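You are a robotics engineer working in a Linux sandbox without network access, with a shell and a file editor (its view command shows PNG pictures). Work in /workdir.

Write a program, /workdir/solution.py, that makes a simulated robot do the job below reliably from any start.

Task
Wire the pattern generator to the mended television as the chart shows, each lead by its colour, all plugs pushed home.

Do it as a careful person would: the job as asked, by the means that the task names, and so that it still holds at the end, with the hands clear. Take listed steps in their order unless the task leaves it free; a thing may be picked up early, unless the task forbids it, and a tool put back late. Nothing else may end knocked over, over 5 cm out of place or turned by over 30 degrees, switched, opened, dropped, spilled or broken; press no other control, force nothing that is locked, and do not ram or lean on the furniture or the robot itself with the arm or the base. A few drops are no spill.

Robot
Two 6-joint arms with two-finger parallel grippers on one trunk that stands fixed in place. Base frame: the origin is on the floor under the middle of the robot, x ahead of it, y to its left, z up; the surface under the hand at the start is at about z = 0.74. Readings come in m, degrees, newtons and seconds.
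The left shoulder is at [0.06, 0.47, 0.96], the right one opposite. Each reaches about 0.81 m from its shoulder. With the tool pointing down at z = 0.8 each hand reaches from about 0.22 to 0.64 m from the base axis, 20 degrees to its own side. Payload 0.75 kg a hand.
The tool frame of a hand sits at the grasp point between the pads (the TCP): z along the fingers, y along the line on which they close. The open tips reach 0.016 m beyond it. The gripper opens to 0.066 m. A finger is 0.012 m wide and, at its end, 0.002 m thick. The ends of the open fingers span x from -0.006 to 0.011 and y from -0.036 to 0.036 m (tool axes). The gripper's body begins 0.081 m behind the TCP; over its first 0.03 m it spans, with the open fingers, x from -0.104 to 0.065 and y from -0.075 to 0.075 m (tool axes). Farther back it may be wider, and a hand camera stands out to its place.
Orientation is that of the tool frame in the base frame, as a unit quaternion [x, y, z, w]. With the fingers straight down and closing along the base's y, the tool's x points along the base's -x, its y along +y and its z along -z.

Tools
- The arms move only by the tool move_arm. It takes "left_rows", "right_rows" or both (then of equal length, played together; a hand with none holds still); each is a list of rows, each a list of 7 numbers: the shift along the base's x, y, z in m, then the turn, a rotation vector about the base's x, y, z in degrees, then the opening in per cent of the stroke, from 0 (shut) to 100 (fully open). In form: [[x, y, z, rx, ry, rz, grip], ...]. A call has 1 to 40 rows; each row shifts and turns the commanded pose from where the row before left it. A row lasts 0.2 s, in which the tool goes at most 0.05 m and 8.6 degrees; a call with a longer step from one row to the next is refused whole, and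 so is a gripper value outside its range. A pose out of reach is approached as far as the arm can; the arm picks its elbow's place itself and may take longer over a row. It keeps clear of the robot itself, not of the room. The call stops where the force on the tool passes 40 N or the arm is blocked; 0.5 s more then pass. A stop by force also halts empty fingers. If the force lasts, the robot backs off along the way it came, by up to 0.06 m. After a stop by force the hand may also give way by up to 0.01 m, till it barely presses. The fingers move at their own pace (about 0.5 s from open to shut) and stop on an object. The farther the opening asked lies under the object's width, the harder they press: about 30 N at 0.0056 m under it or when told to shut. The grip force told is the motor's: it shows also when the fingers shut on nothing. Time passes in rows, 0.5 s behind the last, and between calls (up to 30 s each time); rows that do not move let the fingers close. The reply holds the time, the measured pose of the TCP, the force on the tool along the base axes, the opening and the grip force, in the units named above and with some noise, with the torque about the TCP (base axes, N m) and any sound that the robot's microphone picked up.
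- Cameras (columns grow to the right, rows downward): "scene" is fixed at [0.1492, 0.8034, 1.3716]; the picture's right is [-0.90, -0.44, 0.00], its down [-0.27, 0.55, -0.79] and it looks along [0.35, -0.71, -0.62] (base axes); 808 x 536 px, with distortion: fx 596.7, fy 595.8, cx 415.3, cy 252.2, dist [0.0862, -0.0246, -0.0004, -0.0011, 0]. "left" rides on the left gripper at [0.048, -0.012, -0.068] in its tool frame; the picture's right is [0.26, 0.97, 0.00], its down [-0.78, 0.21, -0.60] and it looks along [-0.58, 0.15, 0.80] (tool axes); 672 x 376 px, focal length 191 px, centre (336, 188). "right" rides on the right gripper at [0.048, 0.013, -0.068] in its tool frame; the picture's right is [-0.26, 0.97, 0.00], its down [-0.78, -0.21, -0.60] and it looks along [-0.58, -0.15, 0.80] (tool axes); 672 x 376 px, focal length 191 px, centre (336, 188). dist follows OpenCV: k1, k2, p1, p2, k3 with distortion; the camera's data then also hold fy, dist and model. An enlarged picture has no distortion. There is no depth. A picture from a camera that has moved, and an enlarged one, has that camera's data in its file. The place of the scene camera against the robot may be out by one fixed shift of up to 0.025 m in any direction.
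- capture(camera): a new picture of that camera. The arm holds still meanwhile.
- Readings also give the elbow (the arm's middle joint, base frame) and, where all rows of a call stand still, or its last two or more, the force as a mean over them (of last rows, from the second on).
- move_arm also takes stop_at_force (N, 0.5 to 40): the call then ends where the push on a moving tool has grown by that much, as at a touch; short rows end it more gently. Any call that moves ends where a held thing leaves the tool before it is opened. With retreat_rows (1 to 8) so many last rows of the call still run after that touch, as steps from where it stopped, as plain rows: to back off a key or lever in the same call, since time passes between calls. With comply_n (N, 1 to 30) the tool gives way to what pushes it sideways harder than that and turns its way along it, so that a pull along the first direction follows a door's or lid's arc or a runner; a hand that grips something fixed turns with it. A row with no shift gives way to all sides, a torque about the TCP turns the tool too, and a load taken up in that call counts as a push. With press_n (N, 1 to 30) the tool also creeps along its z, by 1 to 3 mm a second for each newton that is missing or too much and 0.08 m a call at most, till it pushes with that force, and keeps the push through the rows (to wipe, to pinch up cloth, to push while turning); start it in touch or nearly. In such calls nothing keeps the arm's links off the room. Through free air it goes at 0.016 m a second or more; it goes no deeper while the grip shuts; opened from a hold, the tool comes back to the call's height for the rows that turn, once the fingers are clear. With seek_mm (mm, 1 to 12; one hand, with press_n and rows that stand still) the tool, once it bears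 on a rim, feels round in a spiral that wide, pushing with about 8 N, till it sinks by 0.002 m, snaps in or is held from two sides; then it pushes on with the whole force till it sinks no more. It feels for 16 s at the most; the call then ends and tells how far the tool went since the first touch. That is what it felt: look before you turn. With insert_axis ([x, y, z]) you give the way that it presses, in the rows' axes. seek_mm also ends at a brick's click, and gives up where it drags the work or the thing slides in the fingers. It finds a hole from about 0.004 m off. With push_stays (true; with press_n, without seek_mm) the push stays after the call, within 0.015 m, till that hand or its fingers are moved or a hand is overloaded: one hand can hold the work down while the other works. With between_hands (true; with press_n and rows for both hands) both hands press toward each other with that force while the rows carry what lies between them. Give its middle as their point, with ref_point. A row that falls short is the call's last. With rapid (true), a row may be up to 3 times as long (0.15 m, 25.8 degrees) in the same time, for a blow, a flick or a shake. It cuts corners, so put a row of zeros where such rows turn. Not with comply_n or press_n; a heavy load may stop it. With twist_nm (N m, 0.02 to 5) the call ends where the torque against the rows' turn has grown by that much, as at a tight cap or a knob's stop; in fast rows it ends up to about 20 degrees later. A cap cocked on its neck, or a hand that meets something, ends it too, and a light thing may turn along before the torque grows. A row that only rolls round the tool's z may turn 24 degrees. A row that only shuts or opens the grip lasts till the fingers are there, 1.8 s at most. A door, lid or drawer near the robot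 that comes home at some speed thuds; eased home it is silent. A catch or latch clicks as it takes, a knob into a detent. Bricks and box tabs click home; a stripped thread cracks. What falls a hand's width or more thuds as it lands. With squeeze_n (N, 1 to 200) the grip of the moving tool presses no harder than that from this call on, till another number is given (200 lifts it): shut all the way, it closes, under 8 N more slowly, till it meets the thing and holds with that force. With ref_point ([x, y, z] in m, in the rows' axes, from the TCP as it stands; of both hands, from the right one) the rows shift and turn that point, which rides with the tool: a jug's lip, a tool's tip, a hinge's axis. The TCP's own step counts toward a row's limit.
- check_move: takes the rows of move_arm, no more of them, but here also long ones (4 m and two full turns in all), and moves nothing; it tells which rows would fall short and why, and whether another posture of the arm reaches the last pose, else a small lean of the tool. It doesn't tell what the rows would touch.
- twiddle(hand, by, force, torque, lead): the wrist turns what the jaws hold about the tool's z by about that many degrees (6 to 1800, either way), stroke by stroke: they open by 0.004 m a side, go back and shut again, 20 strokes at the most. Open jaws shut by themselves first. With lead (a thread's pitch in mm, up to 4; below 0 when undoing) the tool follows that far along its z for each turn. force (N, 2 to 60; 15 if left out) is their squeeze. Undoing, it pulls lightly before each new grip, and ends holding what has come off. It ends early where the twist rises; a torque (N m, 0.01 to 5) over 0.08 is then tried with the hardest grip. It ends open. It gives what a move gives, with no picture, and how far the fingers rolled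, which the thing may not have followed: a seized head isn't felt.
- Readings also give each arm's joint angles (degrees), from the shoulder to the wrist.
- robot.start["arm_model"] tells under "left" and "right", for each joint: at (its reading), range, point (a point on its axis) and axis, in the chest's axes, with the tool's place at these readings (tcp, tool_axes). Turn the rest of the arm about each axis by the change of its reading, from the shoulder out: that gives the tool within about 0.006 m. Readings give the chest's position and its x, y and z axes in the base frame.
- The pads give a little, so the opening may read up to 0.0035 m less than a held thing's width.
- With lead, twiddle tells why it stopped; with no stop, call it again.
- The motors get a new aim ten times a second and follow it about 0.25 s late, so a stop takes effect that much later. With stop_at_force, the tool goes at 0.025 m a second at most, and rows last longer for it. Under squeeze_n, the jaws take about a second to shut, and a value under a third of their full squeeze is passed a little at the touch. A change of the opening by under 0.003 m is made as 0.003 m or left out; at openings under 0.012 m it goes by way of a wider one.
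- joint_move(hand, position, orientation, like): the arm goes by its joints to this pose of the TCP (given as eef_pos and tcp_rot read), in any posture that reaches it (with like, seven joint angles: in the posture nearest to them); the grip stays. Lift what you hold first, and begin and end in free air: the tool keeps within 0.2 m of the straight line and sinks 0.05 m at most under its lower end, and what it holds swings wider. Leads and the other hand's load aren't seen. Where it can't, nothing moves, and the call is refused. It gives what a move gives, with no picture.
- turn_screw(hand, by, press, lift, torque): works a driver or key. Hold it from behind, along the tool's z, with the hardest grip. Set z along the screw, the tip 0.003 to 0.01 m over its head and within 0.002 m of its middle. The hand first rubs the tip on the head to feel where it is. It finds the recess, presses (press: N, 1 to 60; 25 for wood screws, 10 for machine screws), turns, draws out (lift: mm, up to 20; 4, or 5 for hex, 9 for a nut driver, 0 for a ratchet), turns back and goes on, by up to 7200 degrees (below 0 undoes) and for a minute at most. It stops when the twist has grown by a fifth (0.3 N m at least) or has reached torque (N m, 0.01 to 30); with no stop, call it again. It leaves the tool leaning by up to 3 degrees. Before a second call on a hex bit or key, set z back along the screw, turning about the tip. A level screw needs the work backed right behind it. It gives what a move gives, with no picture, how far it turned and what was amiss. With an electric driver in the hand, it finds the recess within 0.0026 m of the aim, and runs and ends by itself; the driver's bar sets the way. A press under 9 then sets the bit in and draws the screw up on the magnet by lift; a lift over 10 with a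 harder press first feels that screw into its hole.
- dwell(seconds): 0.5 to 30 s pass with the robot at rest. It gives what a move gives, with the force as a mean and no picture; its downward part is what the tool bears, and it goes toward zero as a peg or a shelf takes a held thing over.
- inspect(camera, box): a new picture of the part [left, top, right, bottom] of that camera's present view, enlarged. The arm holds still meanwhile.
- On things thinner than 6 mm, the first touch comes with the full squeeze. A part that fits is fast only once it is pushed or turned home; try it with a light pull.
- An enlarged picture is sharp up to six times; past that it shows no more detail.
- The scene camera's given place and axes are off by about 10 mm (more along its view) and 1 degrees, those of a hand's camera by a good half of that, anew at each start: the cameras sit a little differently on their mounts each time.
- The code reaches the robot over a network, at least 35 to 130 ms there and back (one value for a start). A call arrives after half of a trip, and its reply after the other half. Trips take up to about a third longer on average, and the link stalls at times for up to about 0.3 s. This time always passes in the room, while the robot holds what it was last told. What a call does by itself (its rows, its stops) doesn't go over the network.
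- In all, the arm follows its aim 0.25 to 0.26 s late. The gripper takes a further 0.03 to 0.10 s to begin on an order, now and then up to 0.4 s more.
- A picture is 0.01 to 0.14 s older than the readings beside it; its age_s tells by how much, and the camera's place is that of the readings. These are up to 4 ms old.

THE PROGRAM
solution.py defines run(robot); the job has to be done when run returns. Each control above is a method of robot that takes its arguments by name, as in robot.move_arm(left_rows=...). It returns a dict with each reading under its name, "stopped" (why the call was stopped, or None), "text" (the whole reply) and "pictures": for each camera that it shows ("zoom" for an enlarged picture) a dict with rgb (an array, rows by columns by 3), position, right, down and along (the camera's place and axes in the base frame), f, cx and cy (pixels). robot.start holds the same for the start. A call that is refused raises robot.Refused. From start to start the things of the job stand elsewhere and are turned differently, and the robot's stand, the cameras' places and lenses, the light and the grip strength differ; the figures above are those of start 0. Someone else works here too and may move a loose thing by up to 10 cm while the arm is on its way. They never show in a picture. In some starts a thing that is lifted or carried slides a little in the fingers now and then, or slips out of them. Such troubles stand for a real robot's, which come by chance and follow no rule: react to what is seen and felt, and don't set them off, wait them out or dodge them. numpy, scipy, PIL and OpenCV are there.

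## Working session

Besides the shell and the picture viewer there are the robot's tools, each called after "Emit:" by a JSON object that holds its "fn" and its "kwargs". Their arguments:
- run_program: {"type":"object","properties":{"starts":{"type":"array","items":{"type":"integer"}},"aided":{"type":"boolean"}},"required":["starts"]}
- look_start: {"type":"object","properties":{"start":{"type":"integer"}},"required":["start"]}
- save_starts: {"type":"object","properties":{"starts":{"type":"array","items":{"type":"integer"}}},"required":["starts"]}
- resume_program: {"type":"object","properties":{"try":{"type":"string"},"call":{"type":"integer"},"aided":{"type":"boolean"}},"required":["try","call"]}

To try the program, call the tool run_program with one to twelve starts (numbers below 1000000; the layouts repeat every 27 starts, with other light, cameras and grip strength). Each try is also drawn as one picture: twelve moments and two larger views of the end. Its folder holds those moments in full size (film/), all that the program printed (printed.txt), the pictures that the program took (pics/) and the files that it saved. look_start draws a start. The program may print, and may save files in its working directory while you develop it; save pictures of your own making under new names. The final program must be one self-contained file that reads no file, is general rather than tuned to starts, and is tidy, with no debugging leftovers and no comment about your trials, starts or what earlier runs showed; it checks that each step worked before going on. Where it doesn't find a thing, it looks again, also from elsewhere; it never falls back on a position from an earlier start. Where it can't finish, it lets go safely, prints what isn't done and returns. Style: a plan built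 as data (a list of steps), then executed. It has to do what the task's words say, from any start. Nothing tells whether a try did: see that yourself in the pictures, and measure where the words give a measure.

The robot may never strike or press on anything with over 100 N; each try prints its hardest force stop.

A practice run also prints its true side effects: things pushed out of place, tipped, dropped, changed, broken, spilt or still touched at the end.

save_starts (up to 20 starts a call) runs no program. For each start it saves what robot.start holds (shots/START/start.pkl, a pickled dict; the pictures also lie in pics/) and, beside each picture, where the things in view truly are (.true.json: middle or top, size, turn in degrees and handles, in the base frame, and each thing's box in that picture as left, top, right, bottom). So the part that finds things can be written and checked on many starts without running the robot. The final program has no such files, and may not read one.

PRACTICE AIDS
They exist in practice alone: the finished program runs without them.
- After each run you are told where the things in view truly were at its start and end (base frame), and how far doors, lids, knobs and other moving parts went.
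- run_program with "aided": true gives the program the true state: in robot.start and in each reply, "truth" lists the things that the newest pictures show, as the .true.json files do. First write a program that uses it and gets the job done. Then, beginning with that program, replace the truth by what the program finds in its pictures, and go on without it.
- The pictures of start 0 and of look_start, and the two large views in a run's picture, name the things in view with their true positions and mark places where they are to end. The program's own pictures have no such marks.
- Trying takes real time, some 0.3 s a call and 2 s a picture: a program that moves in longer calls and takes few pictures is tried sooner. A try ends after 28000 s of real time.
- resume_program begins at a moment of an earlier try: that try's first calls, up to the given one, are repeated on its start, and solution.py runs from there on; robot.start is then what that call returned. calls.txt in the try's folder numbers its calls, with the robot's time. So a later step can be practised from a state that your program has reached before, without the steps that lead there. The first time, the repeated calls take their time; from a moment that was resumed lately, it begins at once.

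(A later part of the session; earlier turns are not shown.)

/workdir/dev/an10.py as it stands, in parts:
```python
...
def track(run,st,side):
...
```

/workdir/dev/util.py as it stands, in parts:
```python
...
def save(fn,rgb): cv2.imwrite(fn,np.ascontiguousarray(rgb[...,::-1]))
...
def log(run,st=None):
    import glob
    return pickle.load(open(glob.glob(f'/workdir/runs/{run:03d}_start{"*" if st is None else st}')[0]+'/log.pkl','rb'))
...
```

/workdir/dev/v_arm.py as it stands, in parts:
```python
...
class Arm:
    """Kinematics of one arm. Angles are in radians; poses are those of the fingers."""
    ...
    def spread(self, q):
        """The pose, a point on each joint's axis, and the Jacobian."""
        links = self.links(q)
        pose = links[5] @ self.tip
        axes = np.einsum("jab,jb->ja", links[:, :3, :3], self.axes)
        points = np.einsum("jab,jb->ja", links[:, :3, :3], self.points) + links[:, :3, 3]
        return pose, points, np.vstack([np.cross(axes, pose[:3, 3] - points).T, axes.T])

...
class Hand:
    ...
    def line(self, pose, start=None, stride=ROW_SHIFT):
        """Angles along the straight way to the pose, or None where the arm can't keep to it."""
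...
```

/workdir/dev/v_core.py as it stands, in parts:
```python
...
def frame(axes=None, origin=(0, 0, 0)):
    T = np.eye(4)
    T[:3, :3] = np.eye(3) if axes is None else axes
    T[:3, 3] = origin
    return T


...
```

```bash
cd /workdir/dev; cat v_plug.py e9.py rec.py tr.py shw.py shc.py util.py ld.py replay.py
```

```text
# ---------------------------------------------------------------- plugs

class Shape:
    """A plug, turned about its x axis, which points the way it goes in. The origin is its tip.

    Each part is given as (distance of its rear end from the tip, radius), in mm.
    """

    def __init__(self, pin, collar, body, chamfer, relief):
        self.parts = np.array([pin, collar, body, chamfer, *relief]) / 1000
        self.pin, self.radius, self.length = self.parts[0, 0], self.parts[2, 1], self.parts[-1, 0]
        self.middle = (self.parts[1, 0] + self.parts[2, 0]) / 2
        (p, rp), (c, rc), (b, rb), (e, re), (a, ra), (z, rz) = self.parts
        sides = [((rp + 0.0005, rp), (p - 0.002, rp), 10), ((p + 0.0005, rc), (c - 0.001, rc), 4),
                 ((c + 0.0005, rb), (b - 0.0005, rb), 22), ((b + 0.0002, rb), (e, re), 4),
                 ((a + 0.001, ra), (z - 0.0005, rz), 8)]
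        self.sides = joined([segment(*side) for side in sides])

    def outline(self, T):
        """Points and tangents of the outline that a camera sees, of the plug at T in its axes."""
        eye = inv(T)[:3, 3]
        away = np.linalg.norm(eye[1:])
        ahead, up = np.array([1.0, 0, 0]), unit(eye * [0, 1, 1])
        side = np.cross(up, ahead)
        (back, radius), slope = self.sides[0].T, -self.sides[1][:, 1] / self.sides[1][:, 0]
        lean = np.clip((radius + slope * (eye[0] + back)) / away, -0.9, 0.9)[:, None]
        parts = []
        for s in (-1, 1):
            spoke = up * lean + s * side * np.sqrt(1 - lean ** 2)
            parts.append((radius[:, None] * spoke - back[:, None] * ahead, unit(ahead + slope[:, None] * spoke)))
        (p, rp), (c, rc), (_, rb) = self.parts[:3]
        for back, radius, count in ((c, rb if eye[0] < -c else rc, 12), (p, rc, 8), (*self.parts[-1], 4)):
            angle = np.linspace(-1.1, 1.1, count)[:, None]
            spoke = up * np.cos(angle) + side * np.sin(angle)
            parts.append((radius * spoke - back * ahead, np.cross(spoke, ahead)))
        angle, nose = np.linspace(-1, 1, 7)[:, None], unit(np.cross(side, eye))
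        nose *= np.sign(nose[0])
        parts.append((rp * (nose * np.cos(angle) + side * np.sin(angle) - ahead),
                      side * np.cos(angle) - nose * np.sin(angle)))
        points, tangents = joined(parts)
        return apply(T, points), tangents @ T[:3, :3].T

    def placed(self, guess, change):
        """The guess shifted (three numbers) and turned about y and z at the body's middle."""
        centre = frame(origin=(-self.middle, 0, 0))
        return nudge(guess @ centre, np.r_[change[:3], 0, change[3:]]) @ inv(centre)

    def fit(self, view, guess, spread, tries, face=None):
        """The plug's pose in the camera's axes, and the share of its outline that is met.

        The outline is first laid over the picture at each of the tries, changes of the guess.
        What lies behind the face of a panel isn't looked for.
        """
        def visible(points):
            return view.visible(points) & (True if face is None else apply(inv(face), points)[:, 0] < -0.0003)

        per_mm = 0.001 * view.f / np.linalg.norm(apply(guess, (-self.middle, 0, 0)))
        points, tangents = self.outline(guess)
        own = apply(inv(guess), points), tangents @ guess[:3, :3]
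        poses = np.array([self.placed(guess, change) for change in tries])
        points = np.einsum("kab,nb->kna", poses[:, :3, :3], own[0]) + poses[:, None, :3, 3]
        tangents = np.einsum("kab,nb->kna", poses[:, :3, :3], own[1])
        pixels, normals = outline_in(view, points, tangents)
        strength = view.edge_strength(pixels, normals, blur=round(max(1.0, 0.45 * per_mm), 1))
        score = (strength * view.sample(view.free(), pixels)).mean(1)
        reaches = np.maximum(np.array([1.2, 0.9, 0.6, 0.4, 0.3]) * per_mm, 2)
        fits = []
        for k in np.argsort(-score)[:3]:
            x, met = fit_outline([view], lambda x: self.outline(self.placed(guess, x)), tries[k],
                                 lambda x: x / spread, reaches, visible)
            fits.append((self.placed(guess, x), np.nansum(met) / max(np.isfinite(met).sum(), 0.5 * met.size)))
        return max(fits, key=lambda fit: fit[1])

    def centre(self, pose):
        return apply(pose, (-self.middle, 0, 0))

    def lying(self, pose):
        """The plug laid level, with its body's middle where the pose has it."""
        return frame(rot("z", heading_of(pose)), self.centre(pose)) @ frame(origin=(self.middle, 0, 0))

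    def reversed(self, pose):
        return pose @ frame(rot("z", 180), (-2 * self.middle, 0, 0))

    def balls(self, pose):
        """Balls that cover the plug at this pose."""
        backs = np.linspace(0.004, self.length - 0.004, 6)
        radii = np.where(backs < self.pin - 0.004, 0.004, self.radius)
        return np.c_[apply(pose, np.outer(backs, [-1, 0, 0])), radii]


PHONO = Shape((14, 1.55), (20, 5.25), (44.3, 6.25), (48, 4.1), [(48, 3.7), (56, 2.9)])
COAX = Shape((10, 2.4), (16, 6.0), (40.3, 7.0), (44, 4.4), [(44, 3.7), (52, 2.9)])
SHAPES = {"yellow": PHONO, "white": PHONO, "red": PHONO, "black": COAX}


def ramp(value, low, high):
    return np.clip((value - low) / (high - low), 0, 1)


class TableMap:
    """A view laid flat on the table, a pixel to the millimetre, and sorted by the leads' colours."""

    def __init__(self, view, camera, middle, half, boxes):
        self.corner = np.array([middle[0] - half[0], middle[1] - half[1]])
        shape = (round(2000 * half[1]), round(2000 * half[0]))
        plane = np.array([[0.001, 0, self.corner[0]], [0, 0.001, self.corner[1]],
                          [0, 0, TABLE + 0.006], [0, 0, 1]])
        distance = np.linalg.norm(camera[:3, 3] - [middle[0], middle[1], TABLE])
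        smooth = cv2.GaussianBlur(view.image, (0, 0), max(0.3, 0.0005 * view.f / distance))
        image, self.seen = view.flat((inv(camera) @ plane)[:3], shape, smooth)
        self.seen *= self._unhidden(camera[:3, 3], boxes, shape)
        self.image = image  #D
        red, green, blue = cv2.split(np.log(image + 6))
        warm, leafy, light = red - blue, green - (red + blue) / 2, (red + green + blue) / 3
        usable = self.seen > 0
        cool = np.percentile(warm[usable], 30) if usable.any() else 0.0
        cloth = usable & (np.abs(warm - cool) < 0.11)
        warm, leafy = warm - cool, leafy - (np.median(leafy[cloth]) if cloth.any() else 0.0)
        plain = 1 - ramp(warm, 0.6, 0.9)
        ground_red, ground = self._ground(red, cloth), self._ground(light, cloth)
        headroom = np.clip((np.log(261) - ground_red) / 0.5, 0.3, 1)
        self.colours = {
            "yellow": ramp(warm, 0.5, 0.9) * ramp(leafy, 0.1, 0.25),
            "red": ramp(warm, 0.45, 0.8) * ramp(-leafy, 0.12, 0.28),
            "white": plain * ramp((red - ground_red) / headroom, 0.16, 0.36) * ramp(warm, 0.0, 0.12),
            "black": plain * ramp(ground - light, 0.25, 0.52) * ramp(warm, -0.12, 0.05)}

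    def _unhidden(self, eye, boxes, shape):
        clear = np.ones(shape, np.uint8)
        for pose, low, high in boxes:
            corners = apply(pose, grid_of(*zip(low, high)))
            corners[:, 2] = np.clip(corners[:, 2], TABLE, eye[2] - 0.02)
            shadow = eye + (corners - eye) * ((TABLE + 0.006 - eye[2]) / (corners[:, 2:] - eye[2]))
            cv2.fillConvexPoly(clear, cv2.convexHull(self.pixels(shadow).astype(np.int32)), 0)
        return clear

    @staticmethod
    def _ground(channel, cloth):
        """The bare table's level round each pixel."""
        small, weight = channel[::4, ::4], cloth[::4, ::4].astype(np.float32) + 1e-4
        kept = weight
        for _ in range(3):
            level = cv2.GaussianBlur(small * kept, (0, 0), 3.5) / cv2.GaussianBlur(kept, (0, 0), 3.5)
            kept = weight / (1 + ((small - level) / 0.1) ** 4) + 1e-6
        return cv2.resize(level, channel.shape[::-1])

    def pixels(self, points):
        return (points[..., :2] - self.corner) * 1000

    def clutter(self, colour, pose):
        """A map of the leads and plugs, without this plug."""
        shape = SHAPES[colour]
        own, same = np.ones(self.seen.shape, np.uint8), np.ones(self.seen.shape, np.uint8)
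        for mask, front, rear, half in ((own, 0.002, -shape.length, shape.radius + 0.0005),
                                        (same, 0.002, -shape.length - 0.02, shape.radius + 0.003)):
            corners = self.pixels(apply(pose, grid_of([front, rear], [-half, half], [0])))
            cv2.fillConvexPoly(mask, cv2.convexHull(np.round(8 * corners).astype(np.int32)), 0, shift=3)
        layers = [paint * (same if name == colour else own) for name, paint in self.colours.items()]
        return cv2.GaussianBlur(np.max(layers, 0).astype(np.float32) * self.seen, (0, 0), 0.8)

    def plugs(self, colour):
        """Likely plugs of this colour, as (score, pose), best first."""
        paint, shape = self.colours[colour] * self.seen, SHAPES[colour]
        core = cv2.GaussianBlur(paint, (0, 0), 3)
        rows, cols = np.nonzero(((core > 0.62) & (cv2.blur(paint, (37, 37)) < 0.6))[::2, ::2])
        keep = np.argsort(-core[2 * rows, 2 * cols])[:1200]
        spots = 2.0 * np.c_[cols[keep], rows[keep]]
        if not len(spots):
            return []
        sharp, wide = cv2.GaussianBlur(paint, (0, 0), 0.8), cv2.dilate(paint, np.ones((7, 7)))
        doubt = np.maximum(sharp, 0.3 * (1 - self.seen))
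        headings = np.radians(np.arange(0, 360, 10))
        axes = np.array([[[np.cos(a), np.sin(a)], [-np.sin(a), np.cos(a)]] for a in headings])
        score = 0
        for image, weight, along, across in (
                (sharp, 0.8, (-11, -6, 0, 6, 11), (-4, 0, 4)), (doubt, -0.8, (-10, 0, 10), (-11, -9, 9, 11)),
                (doubt, -0.3, (-24, -20, 22, 27), (-7, 7)), (sharp, 0.1, (-22, -18), (0,)),
                (wide, 0.2, (-42, -37, -32), (0,)), (wide, -0.2, (38, 43), (0,)),
                (sharp, -0.1 * (colour != "white"), (15, 17), (-2, 2))):
            probes = spots[:, None, None] + grid_of(along, across) @ axes
            score = score + weight * View.sample(image, probes).mean(-1)
        found = []
        while score.max() > 0.45 and len(found) < 4:
            spot, way = np.unravel_index(score.argmax(), score.shape)
            centre = frame(rot("z", np.degrees(headings[way])),
                           np.r_[self.corner + spots[spot] / 1000, TABLE + shape.radius])
            found.append((score.max(), centre @ frame(origin=(shape.middle, 0, 0))))
            score[np.linalg.norm(spots - spots[spot], axis=1) < 24] = 0
        return found
def run(robot):
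    b=Job(robot)
    for h in b.hands.values(): b.learn_mount(h); b.park(h)
    for d in b.devices.values():
        h=b.hands[d.side]; b.record(h,d,b.find(h,d)); b.park(h)
    for h in b.hands.values(): b.learn_arm(h); b.park(h)
    b.survey(); print('found',len(b.loose))
    for k in range(14):
        todo=[s for s in b.sockets if not s.filled]
        if not todo: break
        s,aside=b.next_socket(todo)
        try: b.connect(s,aside)
        except Trouble as e: print('!',e,end='; '); dev_log('trouble',str(e))
    for h in b.hands.values(): b.park(h)
    print('\nfilled',sum(s.filled for s in b.sockets))

import pickle as _pickle, traceback as _tb, time as _time
class _Rec:
    def __init__(s,r): s.r=r; s.start=r.start; s.Refused=r.Refused; s.n=0
    def __getattr__(s,name):
        f=getattr(s.r,name)
        def g(**k):
            r=f(**k); s.n+=1
            q=dict(r); q['pictures']={c:{a:(cv2.imencode('.png',b,[cv2.IMWRITE_PNG_COMPRESSION,1])[1] if a=='rgb' else b) for a,b in p.items()} for c,p in (r.get('pictures') or {}).items()}
            DEV.append(('call',(s.n,name,k,q))); return r
        return g
_run=run
def run(robot):
    DEV.append(('start',robot.start))
    t=_time.process_time()
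    try: _run(_Rec(robot))
    except Exception: print(_tb.format_exc()[-900:])
    finally:
        print('cpu',round(_time.process_time()-t))
        _pickle.dump(DEV,open('log.pkl','wb'))
from ld import *
import sys
g=load('v_core'); globals().update(g)
def f(v,k=1e3,d=1): return '['+' '.join('%.*f'%(d,x*k) for x in v)+']'
def hs(H):
    if H is None: return 'None'
    a,t=H[:3,0],H[:3,3]; back=t[0]/a[0]; c=t-back*a
    return 'back%.1f bite%.1f y%.1f tilt%.1f yaw%.1f'%(back*1e3,16-c[2]*1e3,c[1]*1e3,np.degrees(np.arcsin(a[2])),np.degrees(a[1]))
def trace(run,st,a=0,b=10**9,skip=()):
    n=0
    for k,v in log(run,st):
        if k=='call':
            n=v[0]
            if a<=n<=b and (v[3]['stopped'] or v[3].get('heard')): print(n,'STOP',str(v[3]['stopped'])[:95],v[3].get('heard'))
        elif k=='note' and a<=n<=b and v[0] not in skip:
            t=v[0]
            if t=='measure': print(n,t,f(v[1][:3,3]),f(rotvec(v[1][:3,:3]),57.3),hs(v[2]))
            elif t=='advance': print(n,' adv %.1f'%(v[1]*1e3),f(v[2]),f(v[3],1,0))
            elif t=='push': print(n,t,v[1],f(v[2]),v[3:])
            elif t=='down': print(n,t,'%.1f'%(v[1]*1e3),f(v[2][:3]),f(v[2][3:],57.3),f(v[3],1,0))
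            elif t=='taken': print(n,t,v[1],v[2],hs(v[3]))
            elif t=='hold': print(n,'HOLD',v[1],v[2],'tilt%.0f roll%.0f back%.0f raised%.1f bite%.1f open%.0f'%(np.degrees(np.arcsin(v[3]['frame'][0,2])),v[3]['roll'],v[3]['back']*1e3,v[3]['raised']*1e3,v[3]['bite']*1e3,v[4]*1e3),v[5])
            elif t=='survey': print(n,t,v[1],'%.2f'%v[2],f(v[3],1e3,0),v[4])
            elif t=='plugfit': print(n,' fit %.2f'%v[3])
            elif t=='match': print(n,' match',v[2],'%.2f'%v[3],f(v[4],1,2))
            elif t in('trouble','say'): print(n,'!!',*v[1:])
if __name__=='__main__':
    a=sys.argv[1:]; trace(*[int(x) for x in a if x.isdigit()],skip=[x for x in a if not x.isdigit()])
from util import *
import sys
def overlay_all(run,st,a,b,cols=3,out='/tmp/o.png',scale=.75):
    from ld import load
    g=load('v_core','v_panel','v_hand','v_arm','v_bench','v_plug')
    L=dlog(run,st); ims=[]; cur=None
    for k,v in L:
        if k=='call':
            n,name,kw,r=v
            cur=None
            if r['pictures'] and name in('inspect','capture') and a<=n<=b:
                p=list(r['pictures'].values())[0]; cur=[gam(p['rgb'],.7).copy(),g['View'](p)]; ims.append(cur[0])
                cv2.putText(cur[0],str(n),(4,20),0,.7,(255,0,255),2)
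        elif k=='note' and cur and v[0]=='plugfit':
            P,_=g['SHAPES'][v[1]].outline(v[2])
            for u in cur[1].project(P): cv2.circle(cur[0],(int(u[0]*4),int(u[1]*4)),5,(0,255,0),-1,cv2.LINE_AA,2)
            cv2.putText(cur[0],'%.2f'%v[3],(64,20),0,.7,(255,0,255),2)
    ims=[cv2.resize(i,None,fx=scale,fy=scale,interpolation=cv2.INTER_AREA) for i in ims]
    save(out,grid(ims,cols)); print(len(ims))
if __name__=='__main__': overlay_all(*map(int,sys.argv[1:5]))
from util import *
import sys
ims=[]
run=int(sys.argv[1])
for st in sys.argv[2].split(','):
    n=0
    for k,v in log(run,int(st)):
        if k=='call': n=v[0]
        if k=='note' and v[0]=='clutter' and int(sys.argv[3])<=n<=int(sys.argv[4]):
            im=gam(np.clip(v[2],0,255),.7)[30:130,30:130]; c=v[3][30:130,30:130]
            im=cv2.resize(im,None,fx=2,fy=2,interpolation=cv2.INTER_CUBIC); c=cv2.resize(c.astype(np.float32),None,fx=2,fy=2)
            cs,_=cv2.findContours((c>.5).astype(np.uint8),cv2.RETR_LIST,cv2.CHAIN_APPROX_NONE)
            cv2.drawContours(im,cs,-1,(0,255,0),1); cv2.putText(im,f'{st}:{n}',(2,12),0,.45,(255,0,255),1); ims.append(im)
save('/tmp/o.png',grid(ims[:40],8))
import numpy as np,pickle,cv2,json
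np.set_printoptions(precision=4,suppress=True,linewidth=200)
def start(s): return pickle.load(open(f'/workdir/shots/{s}/start.pkl','rb'))
def proj(c,P):
    d=np.asarray(P,float)-c['position']; z=d@c['along']
    x=(d@c['right'])/z;y=(d@c['down'])/z
    if 'dist' in c:
        k1,k2,p1,p2,k3=c['dist'];r=x*x+y*y;g=1+k1*r+k2*r*r
        x,y=x*g+2*p1*x*y+p2*(r+2*x*x),y*g+p1*(r+2*y*y)+2*p2*x*y
    return np.stack([c['cx']+c['f']*x,c['cy']+c.get('fy',c['f'])*y],-1)
def save(fn,rgb): cv2.imwrite(fn,np.ascontiguousarray(rgb[...,::-1]))
def grid(ims,cols):
    h=max(i.shape[0] for i in ims);w=max(i.shape[1] for i in ims)
    W=np.zeros((h*((len(ims)+cols-1)//cols),w*cols,3),np.uint8)
    for k,i in enumerate(ims): W[(k//cols)*h:(k//cols)*h+i.shape[0],(k%cols)*w:(k%cols)*w+i.shape[1]]=i
    return W
def ray(c,uv):
    uv=np.asarray(uv,float)
    x=(uv[...,0]-c['cx'])/c['f'];y=(uv[...,1]-c['cy'])/c.get('fy',c['f'])
    if 'dist' in c:
        q=cv2.undistortPoints(np.stack([x,y],-1).reshape(-1,1,2),np.eye(3),np.array(c['dist'])).reshape(uv.shape);x=q[...,0];y=q[...,1]
    return x[...,None]*c['right']+y[...,None]*c['down']+c['along']
def onz(c,uv,z):
    d=ray(c,uv); return c['position']+d*((z-c['position'][2])/d[...,2])[...,None]
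def log(run,st=None):
    import glob
    return pickle.load(open(glob.glob(f'/workdir/runs/{run:03d}_start{"*" if st is None else st}')[0]+'/log.pkl','rb'))
def pics(L,tag,name='inspect',cam=None):
    return [(k['camera'],list(r['pictures'].values())[0],r) for n,t,k,r in L if n==name and t==tag and (cam is None or k['camera']==cam)]
def gam(im,g=.6): return np.clip((im/255.)**g*255,0,255).astype(np.uint8)
def dlog(run,st=None):
    L=log(run,st)
    for k,v in L:
        if k=='call':
            for p in v[3]['pictures'].values(): p['rgb']=cv2.imdecode(p['rgb'],1)
    return L
def notes(L,*tags): return [v for k,v in L if k=='note' and v[0] in tags]
from util import *
import os
def load(*names):
    g={}
    for n in ('head',)+names:
        exec(compile(open(f'/workdir/dev/{n}.py').read(),n+'.py','exec'),g)
    return g
from util import *
import glob
class End(BaseException): pass
class Fake:
    class Refused(Exception): pass
    def __init__(s,L,stop=10**9):
        s.start=[v for k,v in L if k=='start'][0]; s.calls=[v for k,v in L if k=='call']; s.i=0; s.stop=stop
    def __getattr__(s,name):
        def f(**k):
            if s.i>=min(len(s.calls),s.stop): raise End
            n,nm,kk,r=s.calls[s.i]
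            if nm!=name: print('DIVERGED at',n,nm,name); raise End
            s.i+=1; return r
        return f
def replay(run,st,stop=10**9,src=None,hook=None):
    d=glob.glob(f'/workdir/runs/{run:03d}_start{st}')[0]
    g={};exec(compile(open(src or d+'/solution.py').read(),'sol','exec'),g)
    keep={}
    for c in('Bench','Job'):
        if c in g:
            def wrap(cls,old):
                def init(s,*a,**k): keep['b']=s; old(s,*a,**k)
                cls.__init__=init
            wrap(g[c],g[c].__init__)
    if hook: hook(g)
    try: g['_run'](Fake(dlog(run,st),stop))
    except End: pass
    return g,keep['b']
def truth(st):
    T={}
    for f in glob.glob(f'/workdir/shots/{st%27}/pics/*.true.json'):
        J=json.load(open(f))
        for t in (J if isinstance(J,list) else J['things']):
            if not any(np.allclose(t['centre'],u['centre'],atol=.003) for u in T.get(t['name'],[])): T.setdefault(t['name'],[]).append(t)
    return T
```

View /workdir/start0/pics/000_scene.png

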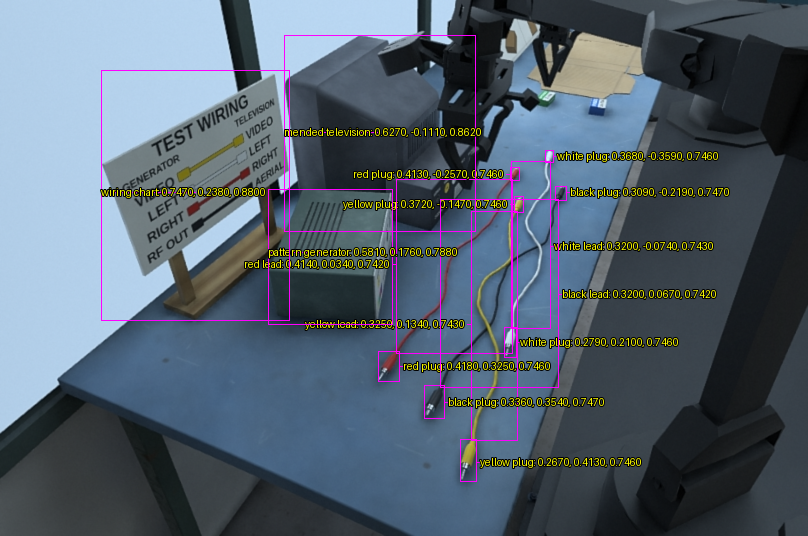

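```bash
cd /workdir/dev; python tr.py 12 5 60 260 survey match plugfit | cut -c1-170 | head -150
```

```text
70 HOLD the yellow lead in VIDEO of the generator left tilt25 roll-10 back34 raised0.0 bite3.1 open22 False
78 down 1.4 [0.5 -0.3 1.5] [0.3 0.4 -0.5] [-8 4 17]
82 taken 0.0106 0.0106 back35.6 bite2.1 y0.1 tilt25.3 yaw-0.4
88 measure [-27.5 -0.4 4.8] [0.0 -0.1 0.3] back35.6 bite1.9 y0.1 tilt25.3 yaw-0.7
100 HOLD the yellow lead in VIDEO of the generator left tilt30 roll0 back34 raised0.0 bite4.4 open22 False
107 down 0.1 [0.2 0.3 0.1] [-0.3 0.5 -0.3] [-4 2 8]
111 taken 0.0109 0.0109 back35.2 bite4.0 y0.0 tilt32.0 yaw-0.3
117 measure [-26.9 -0.2 4.8] [0.1 -0.4 0.0] back35.1 bite3.7 y0.1 tilt32.0 yaw-0.4
118  adv -17.0 [-16.3 1.1 1.6] [-4 4 2]
119  adv -11.0 [-10.9 -0.3 0.3] [-5 4 3]
120  adv -6.5 [-6.3 0.3 -0.4] [-2 3 3]
122 measure [-7.2 -1.0 -0.2] [-0.1 -0.6 0.6] back35.0 bite3.4 y0.1 tilt31.7 yaw-0.4
123  adv -4.4 [-4.1 0.2 -0.7] [-2 3 2]
124  adv -1.3 [-2.0 0.8 0.1] [-4 4 2]
125  adv 2.0 [1.4 -0.6 0.4] [-6 5 3]
126  adv 5.4 [1.8 -0.1 -1.6] [-10 6 5]
127  adv 5.8 [1.8 -0.3 -1.7] [-12 7 6]
128  adv 5.8 [2.0 -0.6 -2.1] [-17 12 6]
130 measure [0.6 -1.6 -0.8] [-0.2 -1.5 0.7] back35.0 bite3.5 y0.1 tilt30.5 yaw-0.7
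134  adv -17.0 [-18.7 2.2 2.2] [5 -6 -4]
135  adv -11.0 [-15.8 -0.2 2.1] [4 -5 -3]
136  adv -6.5 [-10.9 0.5 1.3] [5 -6 -4]
138 measure [-11.6 -0.9 1.2] [-3.5 1.4 -3.0] back35.1 bite3.7 y0.1 tilt31.0 yaw-0.6
139  adv -8.8 [-10.2 0.9 0.5] [3 -6 -5]
140  adv -7.4 [-10.3 0.9 0.6] [3 -4 -4]
141  adv -7.5 [-9.9 0.3 0.4] [4 -6 -5]
142  adv -7.1 [-10.2 0.5 0.4] [2 -2 -4]
143  adv -7.4 [-10.2 0.6 0.2] [4 -4 -4]
144  adv -7.4 [-10.3 0.5 0.1] [1 -3 -2]
145  adv -7.5 [-9.3 0.7 1.0] [3 -3 -2]
147 measure [-10.5 -0.6 1.4] [-4.1 1.6 -3.2] back35.1 bite3.7 y0.1 tilt31.0 yaw-0.4
151  adv -17.0 [-15.5 2.4 2.0] [-4 5 2]
152  adv -11.0 [-11.7 -0.8 -0.1] [-4 5 2]
153  adv -6.5 [-6.9 -0.2 -0.0] [-4 5 2]
155 measure [-7.7 -1.6 0.4] [0.2 -0.1 -0.1] back35.1 bite3.8 y0.1 tilt31.3 yaw-0.4
156  adv -4.9 [-4.2 1.6 -0.2] [-4 4 2]
157  adv -1.4 [-1.0 -1.2 0.6] [-4 4 2]
158  adv 3.0 [2.9 1.3 -0.7] [-5 4 3]
159  adv 6.9 [4.9 1.2 -0.8] [-8 6 5]
160 push 18 [10.0 0.6 -4.1] ('',)
161 push 25 [24.7 0.8 -12.7] ('',)
162 STOP stopped in row 3 (left hand): the force on the tool passed its limit at 40 N (the readings are  None
162 push 30 [25.2 1.5 -12.9] ('',)
166 !! the plug has slipped out of the fingers
171 !! its plug is no longer where it was seen
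175 HOLD the red lead in RIGHT of the television right tilt0 roll0 back32 raised4.4 bite1.9 open22 False
184 down -0.5 [-0.6 -0.0 -0.5] [0.1 -0.1 0.0] [-4 -2 2]
188 taken 0.0106 0.0105 back33.0 bite1.2 y-0.3 tilt1.0 yaw-0.0
197 HOLD the red lead in RIGHT of the television right tilt0 roll0 back32 raised4.4 bite1.9 open22 False
207 down -0.4 [-0.5 -0.6 -0.4] [0.1 -0.1 0.0] [-3 -2 2]
211 taken 0.0109 0.0109 back32.3 bite1.0 y-0.2 tilt1.3 yaw-0.1
220 HOLD the red lead in RIGHT of the television right tilt30 roll0 back34 raised0.0 bite4.4 open22 False
227 down 1.0 [-0.4 -0.7 1.0] [0.5 -0.2 0.4] [-3 -3 10]
231 taken 0.0105 0.0104 back33.9 bite2.8 y-0.1 tilt30.3 yaw0.2
237 measure [-25.9 0.5 4.1] [0.3 -0.3 -0.5] back33.9 bite2.5 y-0.1 tilt30.5 yaw0.6
238  adv -17.0 [-17.2 -1.6 0.3] [-5 -5 2]
239  adv -11.0 [-12.2 1.0 0.9] [-5 -5 1]
240  adv -6.5 [-6.3 -0.8 -0.4] [-5 -5 2]
242 measure [-7.3 0.3 0.3] [-0.2 -1.0 -0.2] back34.1 bite3.0 y-0.1 tilt30.1 yaw0.5
243  adv -4.5 [-4.0 -0.3 -0.1] [-5 -5 3]
244  adv -1.2 [-2.2 0.0 0.1] [-6 -3 3]
245  adv 0.6 [1.7 0.7 0.6] [-4 -2 3]
246  adv 5.7 [2.3 0.2 -0.7] [-10 -7 5]
247  adv 6.3 [2.7 0.5 -2.9] [-13 -9 5]
248  adv 6.7 [5.5 -0.2 -2.9] [-10 -5 2]
249 push 18 [7.7 0.2 -5.8] ('',)
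250 STOP stopped in row 4 (right hand): the force on the tool passed its limit at 40 N (the readings are None
250 push 25 [7.5 -0.4 -5.8] ('',)
251 STOP stopped in row 5 (right hand): the force on the tool passed its limit at 40 N (the readings are None
251 push 30 [8.1 -0.8 -7.1] ('',)
253 measure [5.1 -0.2 0.7] [-1.1 -9.9 -3.2] back33.5 bite4.1 y-0.0 tilt18.6 yaw1.1
257  adv -17.0 [-19.8 -1.9 2.1] [6 6 -4]
258  adv -11.0 [-15.2 -0.7 2.5] [4 4 -3]
259  adv -6.5 [-11.2 -0.0 0.9] [6 4 -4]
```

```bash
cd /workdir/dev; ls ../runs; cat an10.py fit_kin2.py; python - <<'E'
from util import *
L=log(12,5)
for k,v in L:
    if k=='call' and v[1]=='move_arm' and v[0]>100:
        print(v[3]['text']); print(v[3].keys()); break
E
```

```text
003_start0
004_start0
005_start0
005_start9
006_start0
006_start20
006_start5
007_start9
008_start0
008_start1
009_start0
009_start1
009_start12
009_start13
009_start18
009_start3
010_start0
011_start0
012_start0
012_start10
012_start5
from ld import *
import sys
g=load('v_core','v_panel','v_hand','v_arm'); globals().update(g)
def track(run,st,side):
    L=log(run,st); S=[v for k,v in L if k=='start'][0]
    arm=Arm(S['arm_model'][side],frame(np.array(S['chest axes'],float).T,S['chest position']))
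    def told(r): return frame(Rotation.from_quat(r[side+'_tcp_rot']).as_matrix(),r[side+'_eef_pos'])
    C=told(S); out=[]
    for k,v in L:
        if k!='call': continue
        n,name,kw,r=v
        if side+'_eef_pos' not in r: continue
        rows=kw.get(side+'_rows')
        if rows:
            for row in rows: C=moved_by(C,np.r_[row[:3],np.radians(row[3:6])])
            if r['stopped'] or 'press_n' in kw: C=told(r)
        j=np.radians(r[side+'_joint angles'])[JOINTS]
        q=arm.nearest(told(r)@FINGERS,j)[0]; c=arm.nearest(C@FINGERS,q)[0]
        out.append((n,name,len(rows or []),r['t'],np.degrees(j),np.degrees(q),np.degrees(c),gap(told(r),C),r))
    return out
if __name__=='__main__':
    np.set_printoptions(precision=2)
    o=track(int(sys.argv[1]),int(sys.argv[2]),sys.argv[3])
    for a,b in zip(o,o[1:]):
        if int(sys.argv[4])<=b[0]<=int(sys.argv[5]): print(b[0],b[2],b[3],'dc',b[6]-a[6],'dj',b[4]-a[4],'dq',b[5]-a[5],'lag',b[6]-b[5])
from ld import *
from replay import truth
globals().update(load('v_core','v_panel','v_hand','v_arm','v_bench'))
out=pickle.load(open('/tmp/sight.pkl','rb'))
import sys
for model in sys.argv[1:]:
  print('==',model)
  for st,(S,H,D) in out.items():
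    class R: start=start(st)
    b=Bench(R);T=truth(st);tr={}
    for n,k,d in(('generator','pattern generator',.076),('television','mended television',.136)):
        if k in T: t=T[k][0];tr[n]=standing(*t['centre'][:2],t['yaw']+90)@frame(origin=(-d,0,0))
    for side in('left','right'):
        arm=b.hands[side].arm;SS=[s for s in S if s[0]==side]
        def un(x): return {n:nudge(D[n],np.r_[x[6+3*i:8+3*i],0,0,0,x[8+3*i]]) for i,n in enumerate(D)}
        def miss(x):
            P=un(x);o=[]
            for _,m,n,_,marks,pts,seen in SS:
                q=m+x[:6]
                if 'g' in model:
                    pose,pp,J=arm.spread(m)
                    # gravity lever arms
                    def lever(p,j): return np.cross(J[3:,j],p-pp[j])[2]
                    hand=apply(pose,(0,0,-.12))
                    q=q+np.array([0,x[18]*(lever(hand,1)+lever(pp[3],1)+.5*lever(pp[2],1)),x[19]*(lever(hand,2)+.7*lever(pp[3],2)),x[20]*lever(hand,3),x[21]*lever(hand,4),0])
                C=arm.pose(q)@nudge(H[side][0],x[12:18]*('m' in model))
                if 'b' in model: C=moved_by(C,x[22:28])
                o.append((unit(apply(inv(C)@P[n],marks))-unit(pts)).ravel())
            return o
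        pr=np.r_[OFFSET_SPREAD,[1]*6,[.003]*3,[.01]*3,[.05,.05,.2,.2],[.005]*3,[.01]*3]
        def res(x):
            P=un(x)
            return np.r_[np.concatenate(miss(x))/.002,x/pr,np.concatenate([gap(P[n],tr[n])[[0,1,5]]/[.0005,.0005,.005]*('t' in model) for n in tr])]
        r=least_squares(res,np.r_[H[side][1],np.zeros(22)],x_scale=.01);x=r.x;P=un(x)
        print(st,side[0],'rms',(1e3*np.sqrt(np.mean(np.concatenate(miss(x))**2))).round(1),'d',np.degrees(x[:6]).round(1),'err',[(gap(tr[n],P[n])[:2]*1e3).round(0) for n in tr],*(['m',(x[12:15]*1e3).round(1),np.degrees(x[15:18]).round(1)] if 'm' in model else []),*(['g',x[18:22].round(3)] if 'g' in model else []),*(['b',(x[22:25]*1e3).round(1),np.degrees(x[25:28]).round(1)] if 'b' in model else []))
t: 172.4
left_eef_pos: [0.3963, 0.1962, 0.8075]
left_tcp_rot: [0.922, 0.306, 0.231, -0.062]
left_ft_force: [-0.6, -0.8, 4.2]
left_mean force: [0.65, -0.86, 2.62]
left_ft_torque: [0.14, 0.12, 0.16]
left_grip_width: 0.0216
left_finger_force: 0.1
left_joint angles: [51.5, 29.4, 0.0, 104.4, -37.2, 50.0, -66.5]
left_elbow: [0.184, 0.3139, 1.192]
right_eef_pos: [0.3047, -0.4945, 0.9457]
right_tcp_rot: [0.87, -0.486, 0.074, 0.043]
right_ft_force: [1.6, 0.5, -1.4]
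right_mean force: [1.28, 0.24, -0.61]
right_ft_torque: [0.01, -0.03, 0.01]
right_grip_width: 0.0659
right_finger_force: 0.0
right_joint angles: [1.3, -20.2, 0.0, 133.7, -9.8, 62.0, -116.0]
right_elbow: [0.0119, -0.471, 1.2617]
left joints allow a turn about the tool's z of: [110.0, -240.0]
chest position: [0.0, -0.0001, 0.96]
chest axes: [[1.0, 0.0, 0.0], [0.0, 1.0, 0.0], [0.0, 0.0, 1.0]]
dict_keys(['stopped', 'text', 't', 'left_eef_pos', 'left_tcp_rot', 'left_ft_force', 'left_mean force', 'left_ft_torque', 'left_grip_width', 'left_finger_force', 'left_joint angles', 'left_elbow', 'right_eef_pos', 'right_tcp_rot', 'right_ft_force', 'right_mean force', 'right_ft_torque', 'right_grip_width', 'right_finger_force', 'right_joint angles', 'right_elbow', "left joints allow a turn about the tool's z of", 'chest position', 'chest axes', 'pictures'])
```

```bash
cd /workdir/dev; cat plot.py; cat > an11.py <<'E'
from an10 import *
np.set_printoptions(precision=2,linewidth=220)
rows=[]
for run,st in((10,0),(11,0),(12,0),(12,5),(12,10)):
  L=log(run,st); S=[v for k,v in L if k=='start'][0]
  for side in('left','right'):
    arm=Arm(S['arm_model'][side],frame(np.array(S['chest axes'],float).T,S['chest position']))
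    o=[x for x in track(run,st,side) if x[1]=='move_arm' and x[2]>0]
    for a,b in zip(o,o[1:]):
        if a[8]['stopped'] or b[8]['stopped']: continue
        def tau(x):
            r=x[8]; pose,_,J=arm.spread(np.radians(x[5]))
            return -J.T@np.r_[r.get(side+'_mean force',r[side+'_ft_force']),r[side+'_ft_torque']]
        if np.linalg.norm(b[7][:3])<1e-9: continue
        rows.append(np.r_[b[6]-a[6],b[5]-a[5],tau(a),tau(b),b[2],b[6]-b[5],b[4]-a[4]])
R=np.array(rows); pickle.dump(R,open('/tmp/R.pkl','wb'))
small=(np.abs(R[:,6:12]).max(1)<3)&(np.abs(R[:,:6]).max(1)<6)
print(len(R),small.sum())
W=np.full((3*260,6*260,3),255,np.uint8)
for j in range(6):
    dl=np.radians(R[small,j]-R[small,6+j]); dt=R[small,18+j]-R[small,12+j]
    k=np.median(np.abs(dt))/np.median(np.abs(dl)); K=(dl@dt)/(dl@dl); print(j,'K',K,np.corrcoef(dl,dt)[0,1])
    def dots(r,x,y,sx,sy):
        o=np.array([j*260+130,r*260+130]); cv2.line(W,(o[0]-125,o[1]),(o[0]+125,o[1]),(200,)*3); cv2.line(W,(o[0],o[1]-125),(o[0],o[1]+125),(200,)*3)
        for a,b in zip(x,y):
            if abs(a)<sx and abs(b)<sy: cv2.circle(W,(int(o[0]+125*a/sx),int(o[1]-125*b/sy)),1,(200,0,0),-1)
        cv2.putText(W,f'{sx} {sy}',(o[0]-125,o[1]-110),0,.45,(0,0,0))
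    dots(0,np.degrees(dl),dt,2.5,[2,6,5,2,2,1][j])
    dots(1,R[small,j],R[small,6+j],2.5,2.5)
    dots(2,R[small,6+j],R[small,18+j],2.5,[2,6,5,2,2,1][j])
save('/tmp/o.png',W)
E
python an11.py
```

```text
import numpy as np,cv2
COL=[(200,0,0),(0,140,0),(0,0,220),(200,120,0),(150,0,150),(0,150,150),(90,90,90),(0,0,0)]
def plot(series,w=300,h=300,title='',equal=False):
    im=np.full((h,w,3),255,np.uint8)
    A=np.vstack([np.c_[x,y] for x,y in series]);lo,hi=A.min(0),A.max(0)
    if equal: r=(hi-lo).max()/2;m=(lo+hi)/2;lo,hi=m-r,m+r
    hi=hi+1e-9
    for k,(x,y) in enumerate(series):
        P=((np.c_[x,y]-lo)/(hi-lo)*[w-30,-(h-50)]+[15,h-15]).astype(np.int32)
        cv2.polylines(im,[P],False,COL[k%8],1,cv2.LINE_AA)
        for p in P: cv2.circle(im,tuple(map(int,p)),2,COL[k%8],-1)
    cv2.putText(im,f'{title} x {lo[0]:.2f}..{hi[0]:.2f}',(3,12),0,.42,(0,0,0));cv2.putText(im,f'y {lo[1]:.2f}..{hi[1]:.2f}',(3,26),0,.42,(0,0,0))
    cv2.rectangle(im,(0,0),(w-1,h-1),(180,180,180))
    return im
1274 822
0 K 25.329102247119323 0.20892427268899502
1 K 112.54377875945544 0.7971368996527429
2 K 210.79708173401386 0.6888839169578983
3 K 7.9491330974500585 0.19533805685579983
4 K 102.99756134350993 0.5708976954571985
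5 K 2.5844485985124135 0.25075687190597656
```

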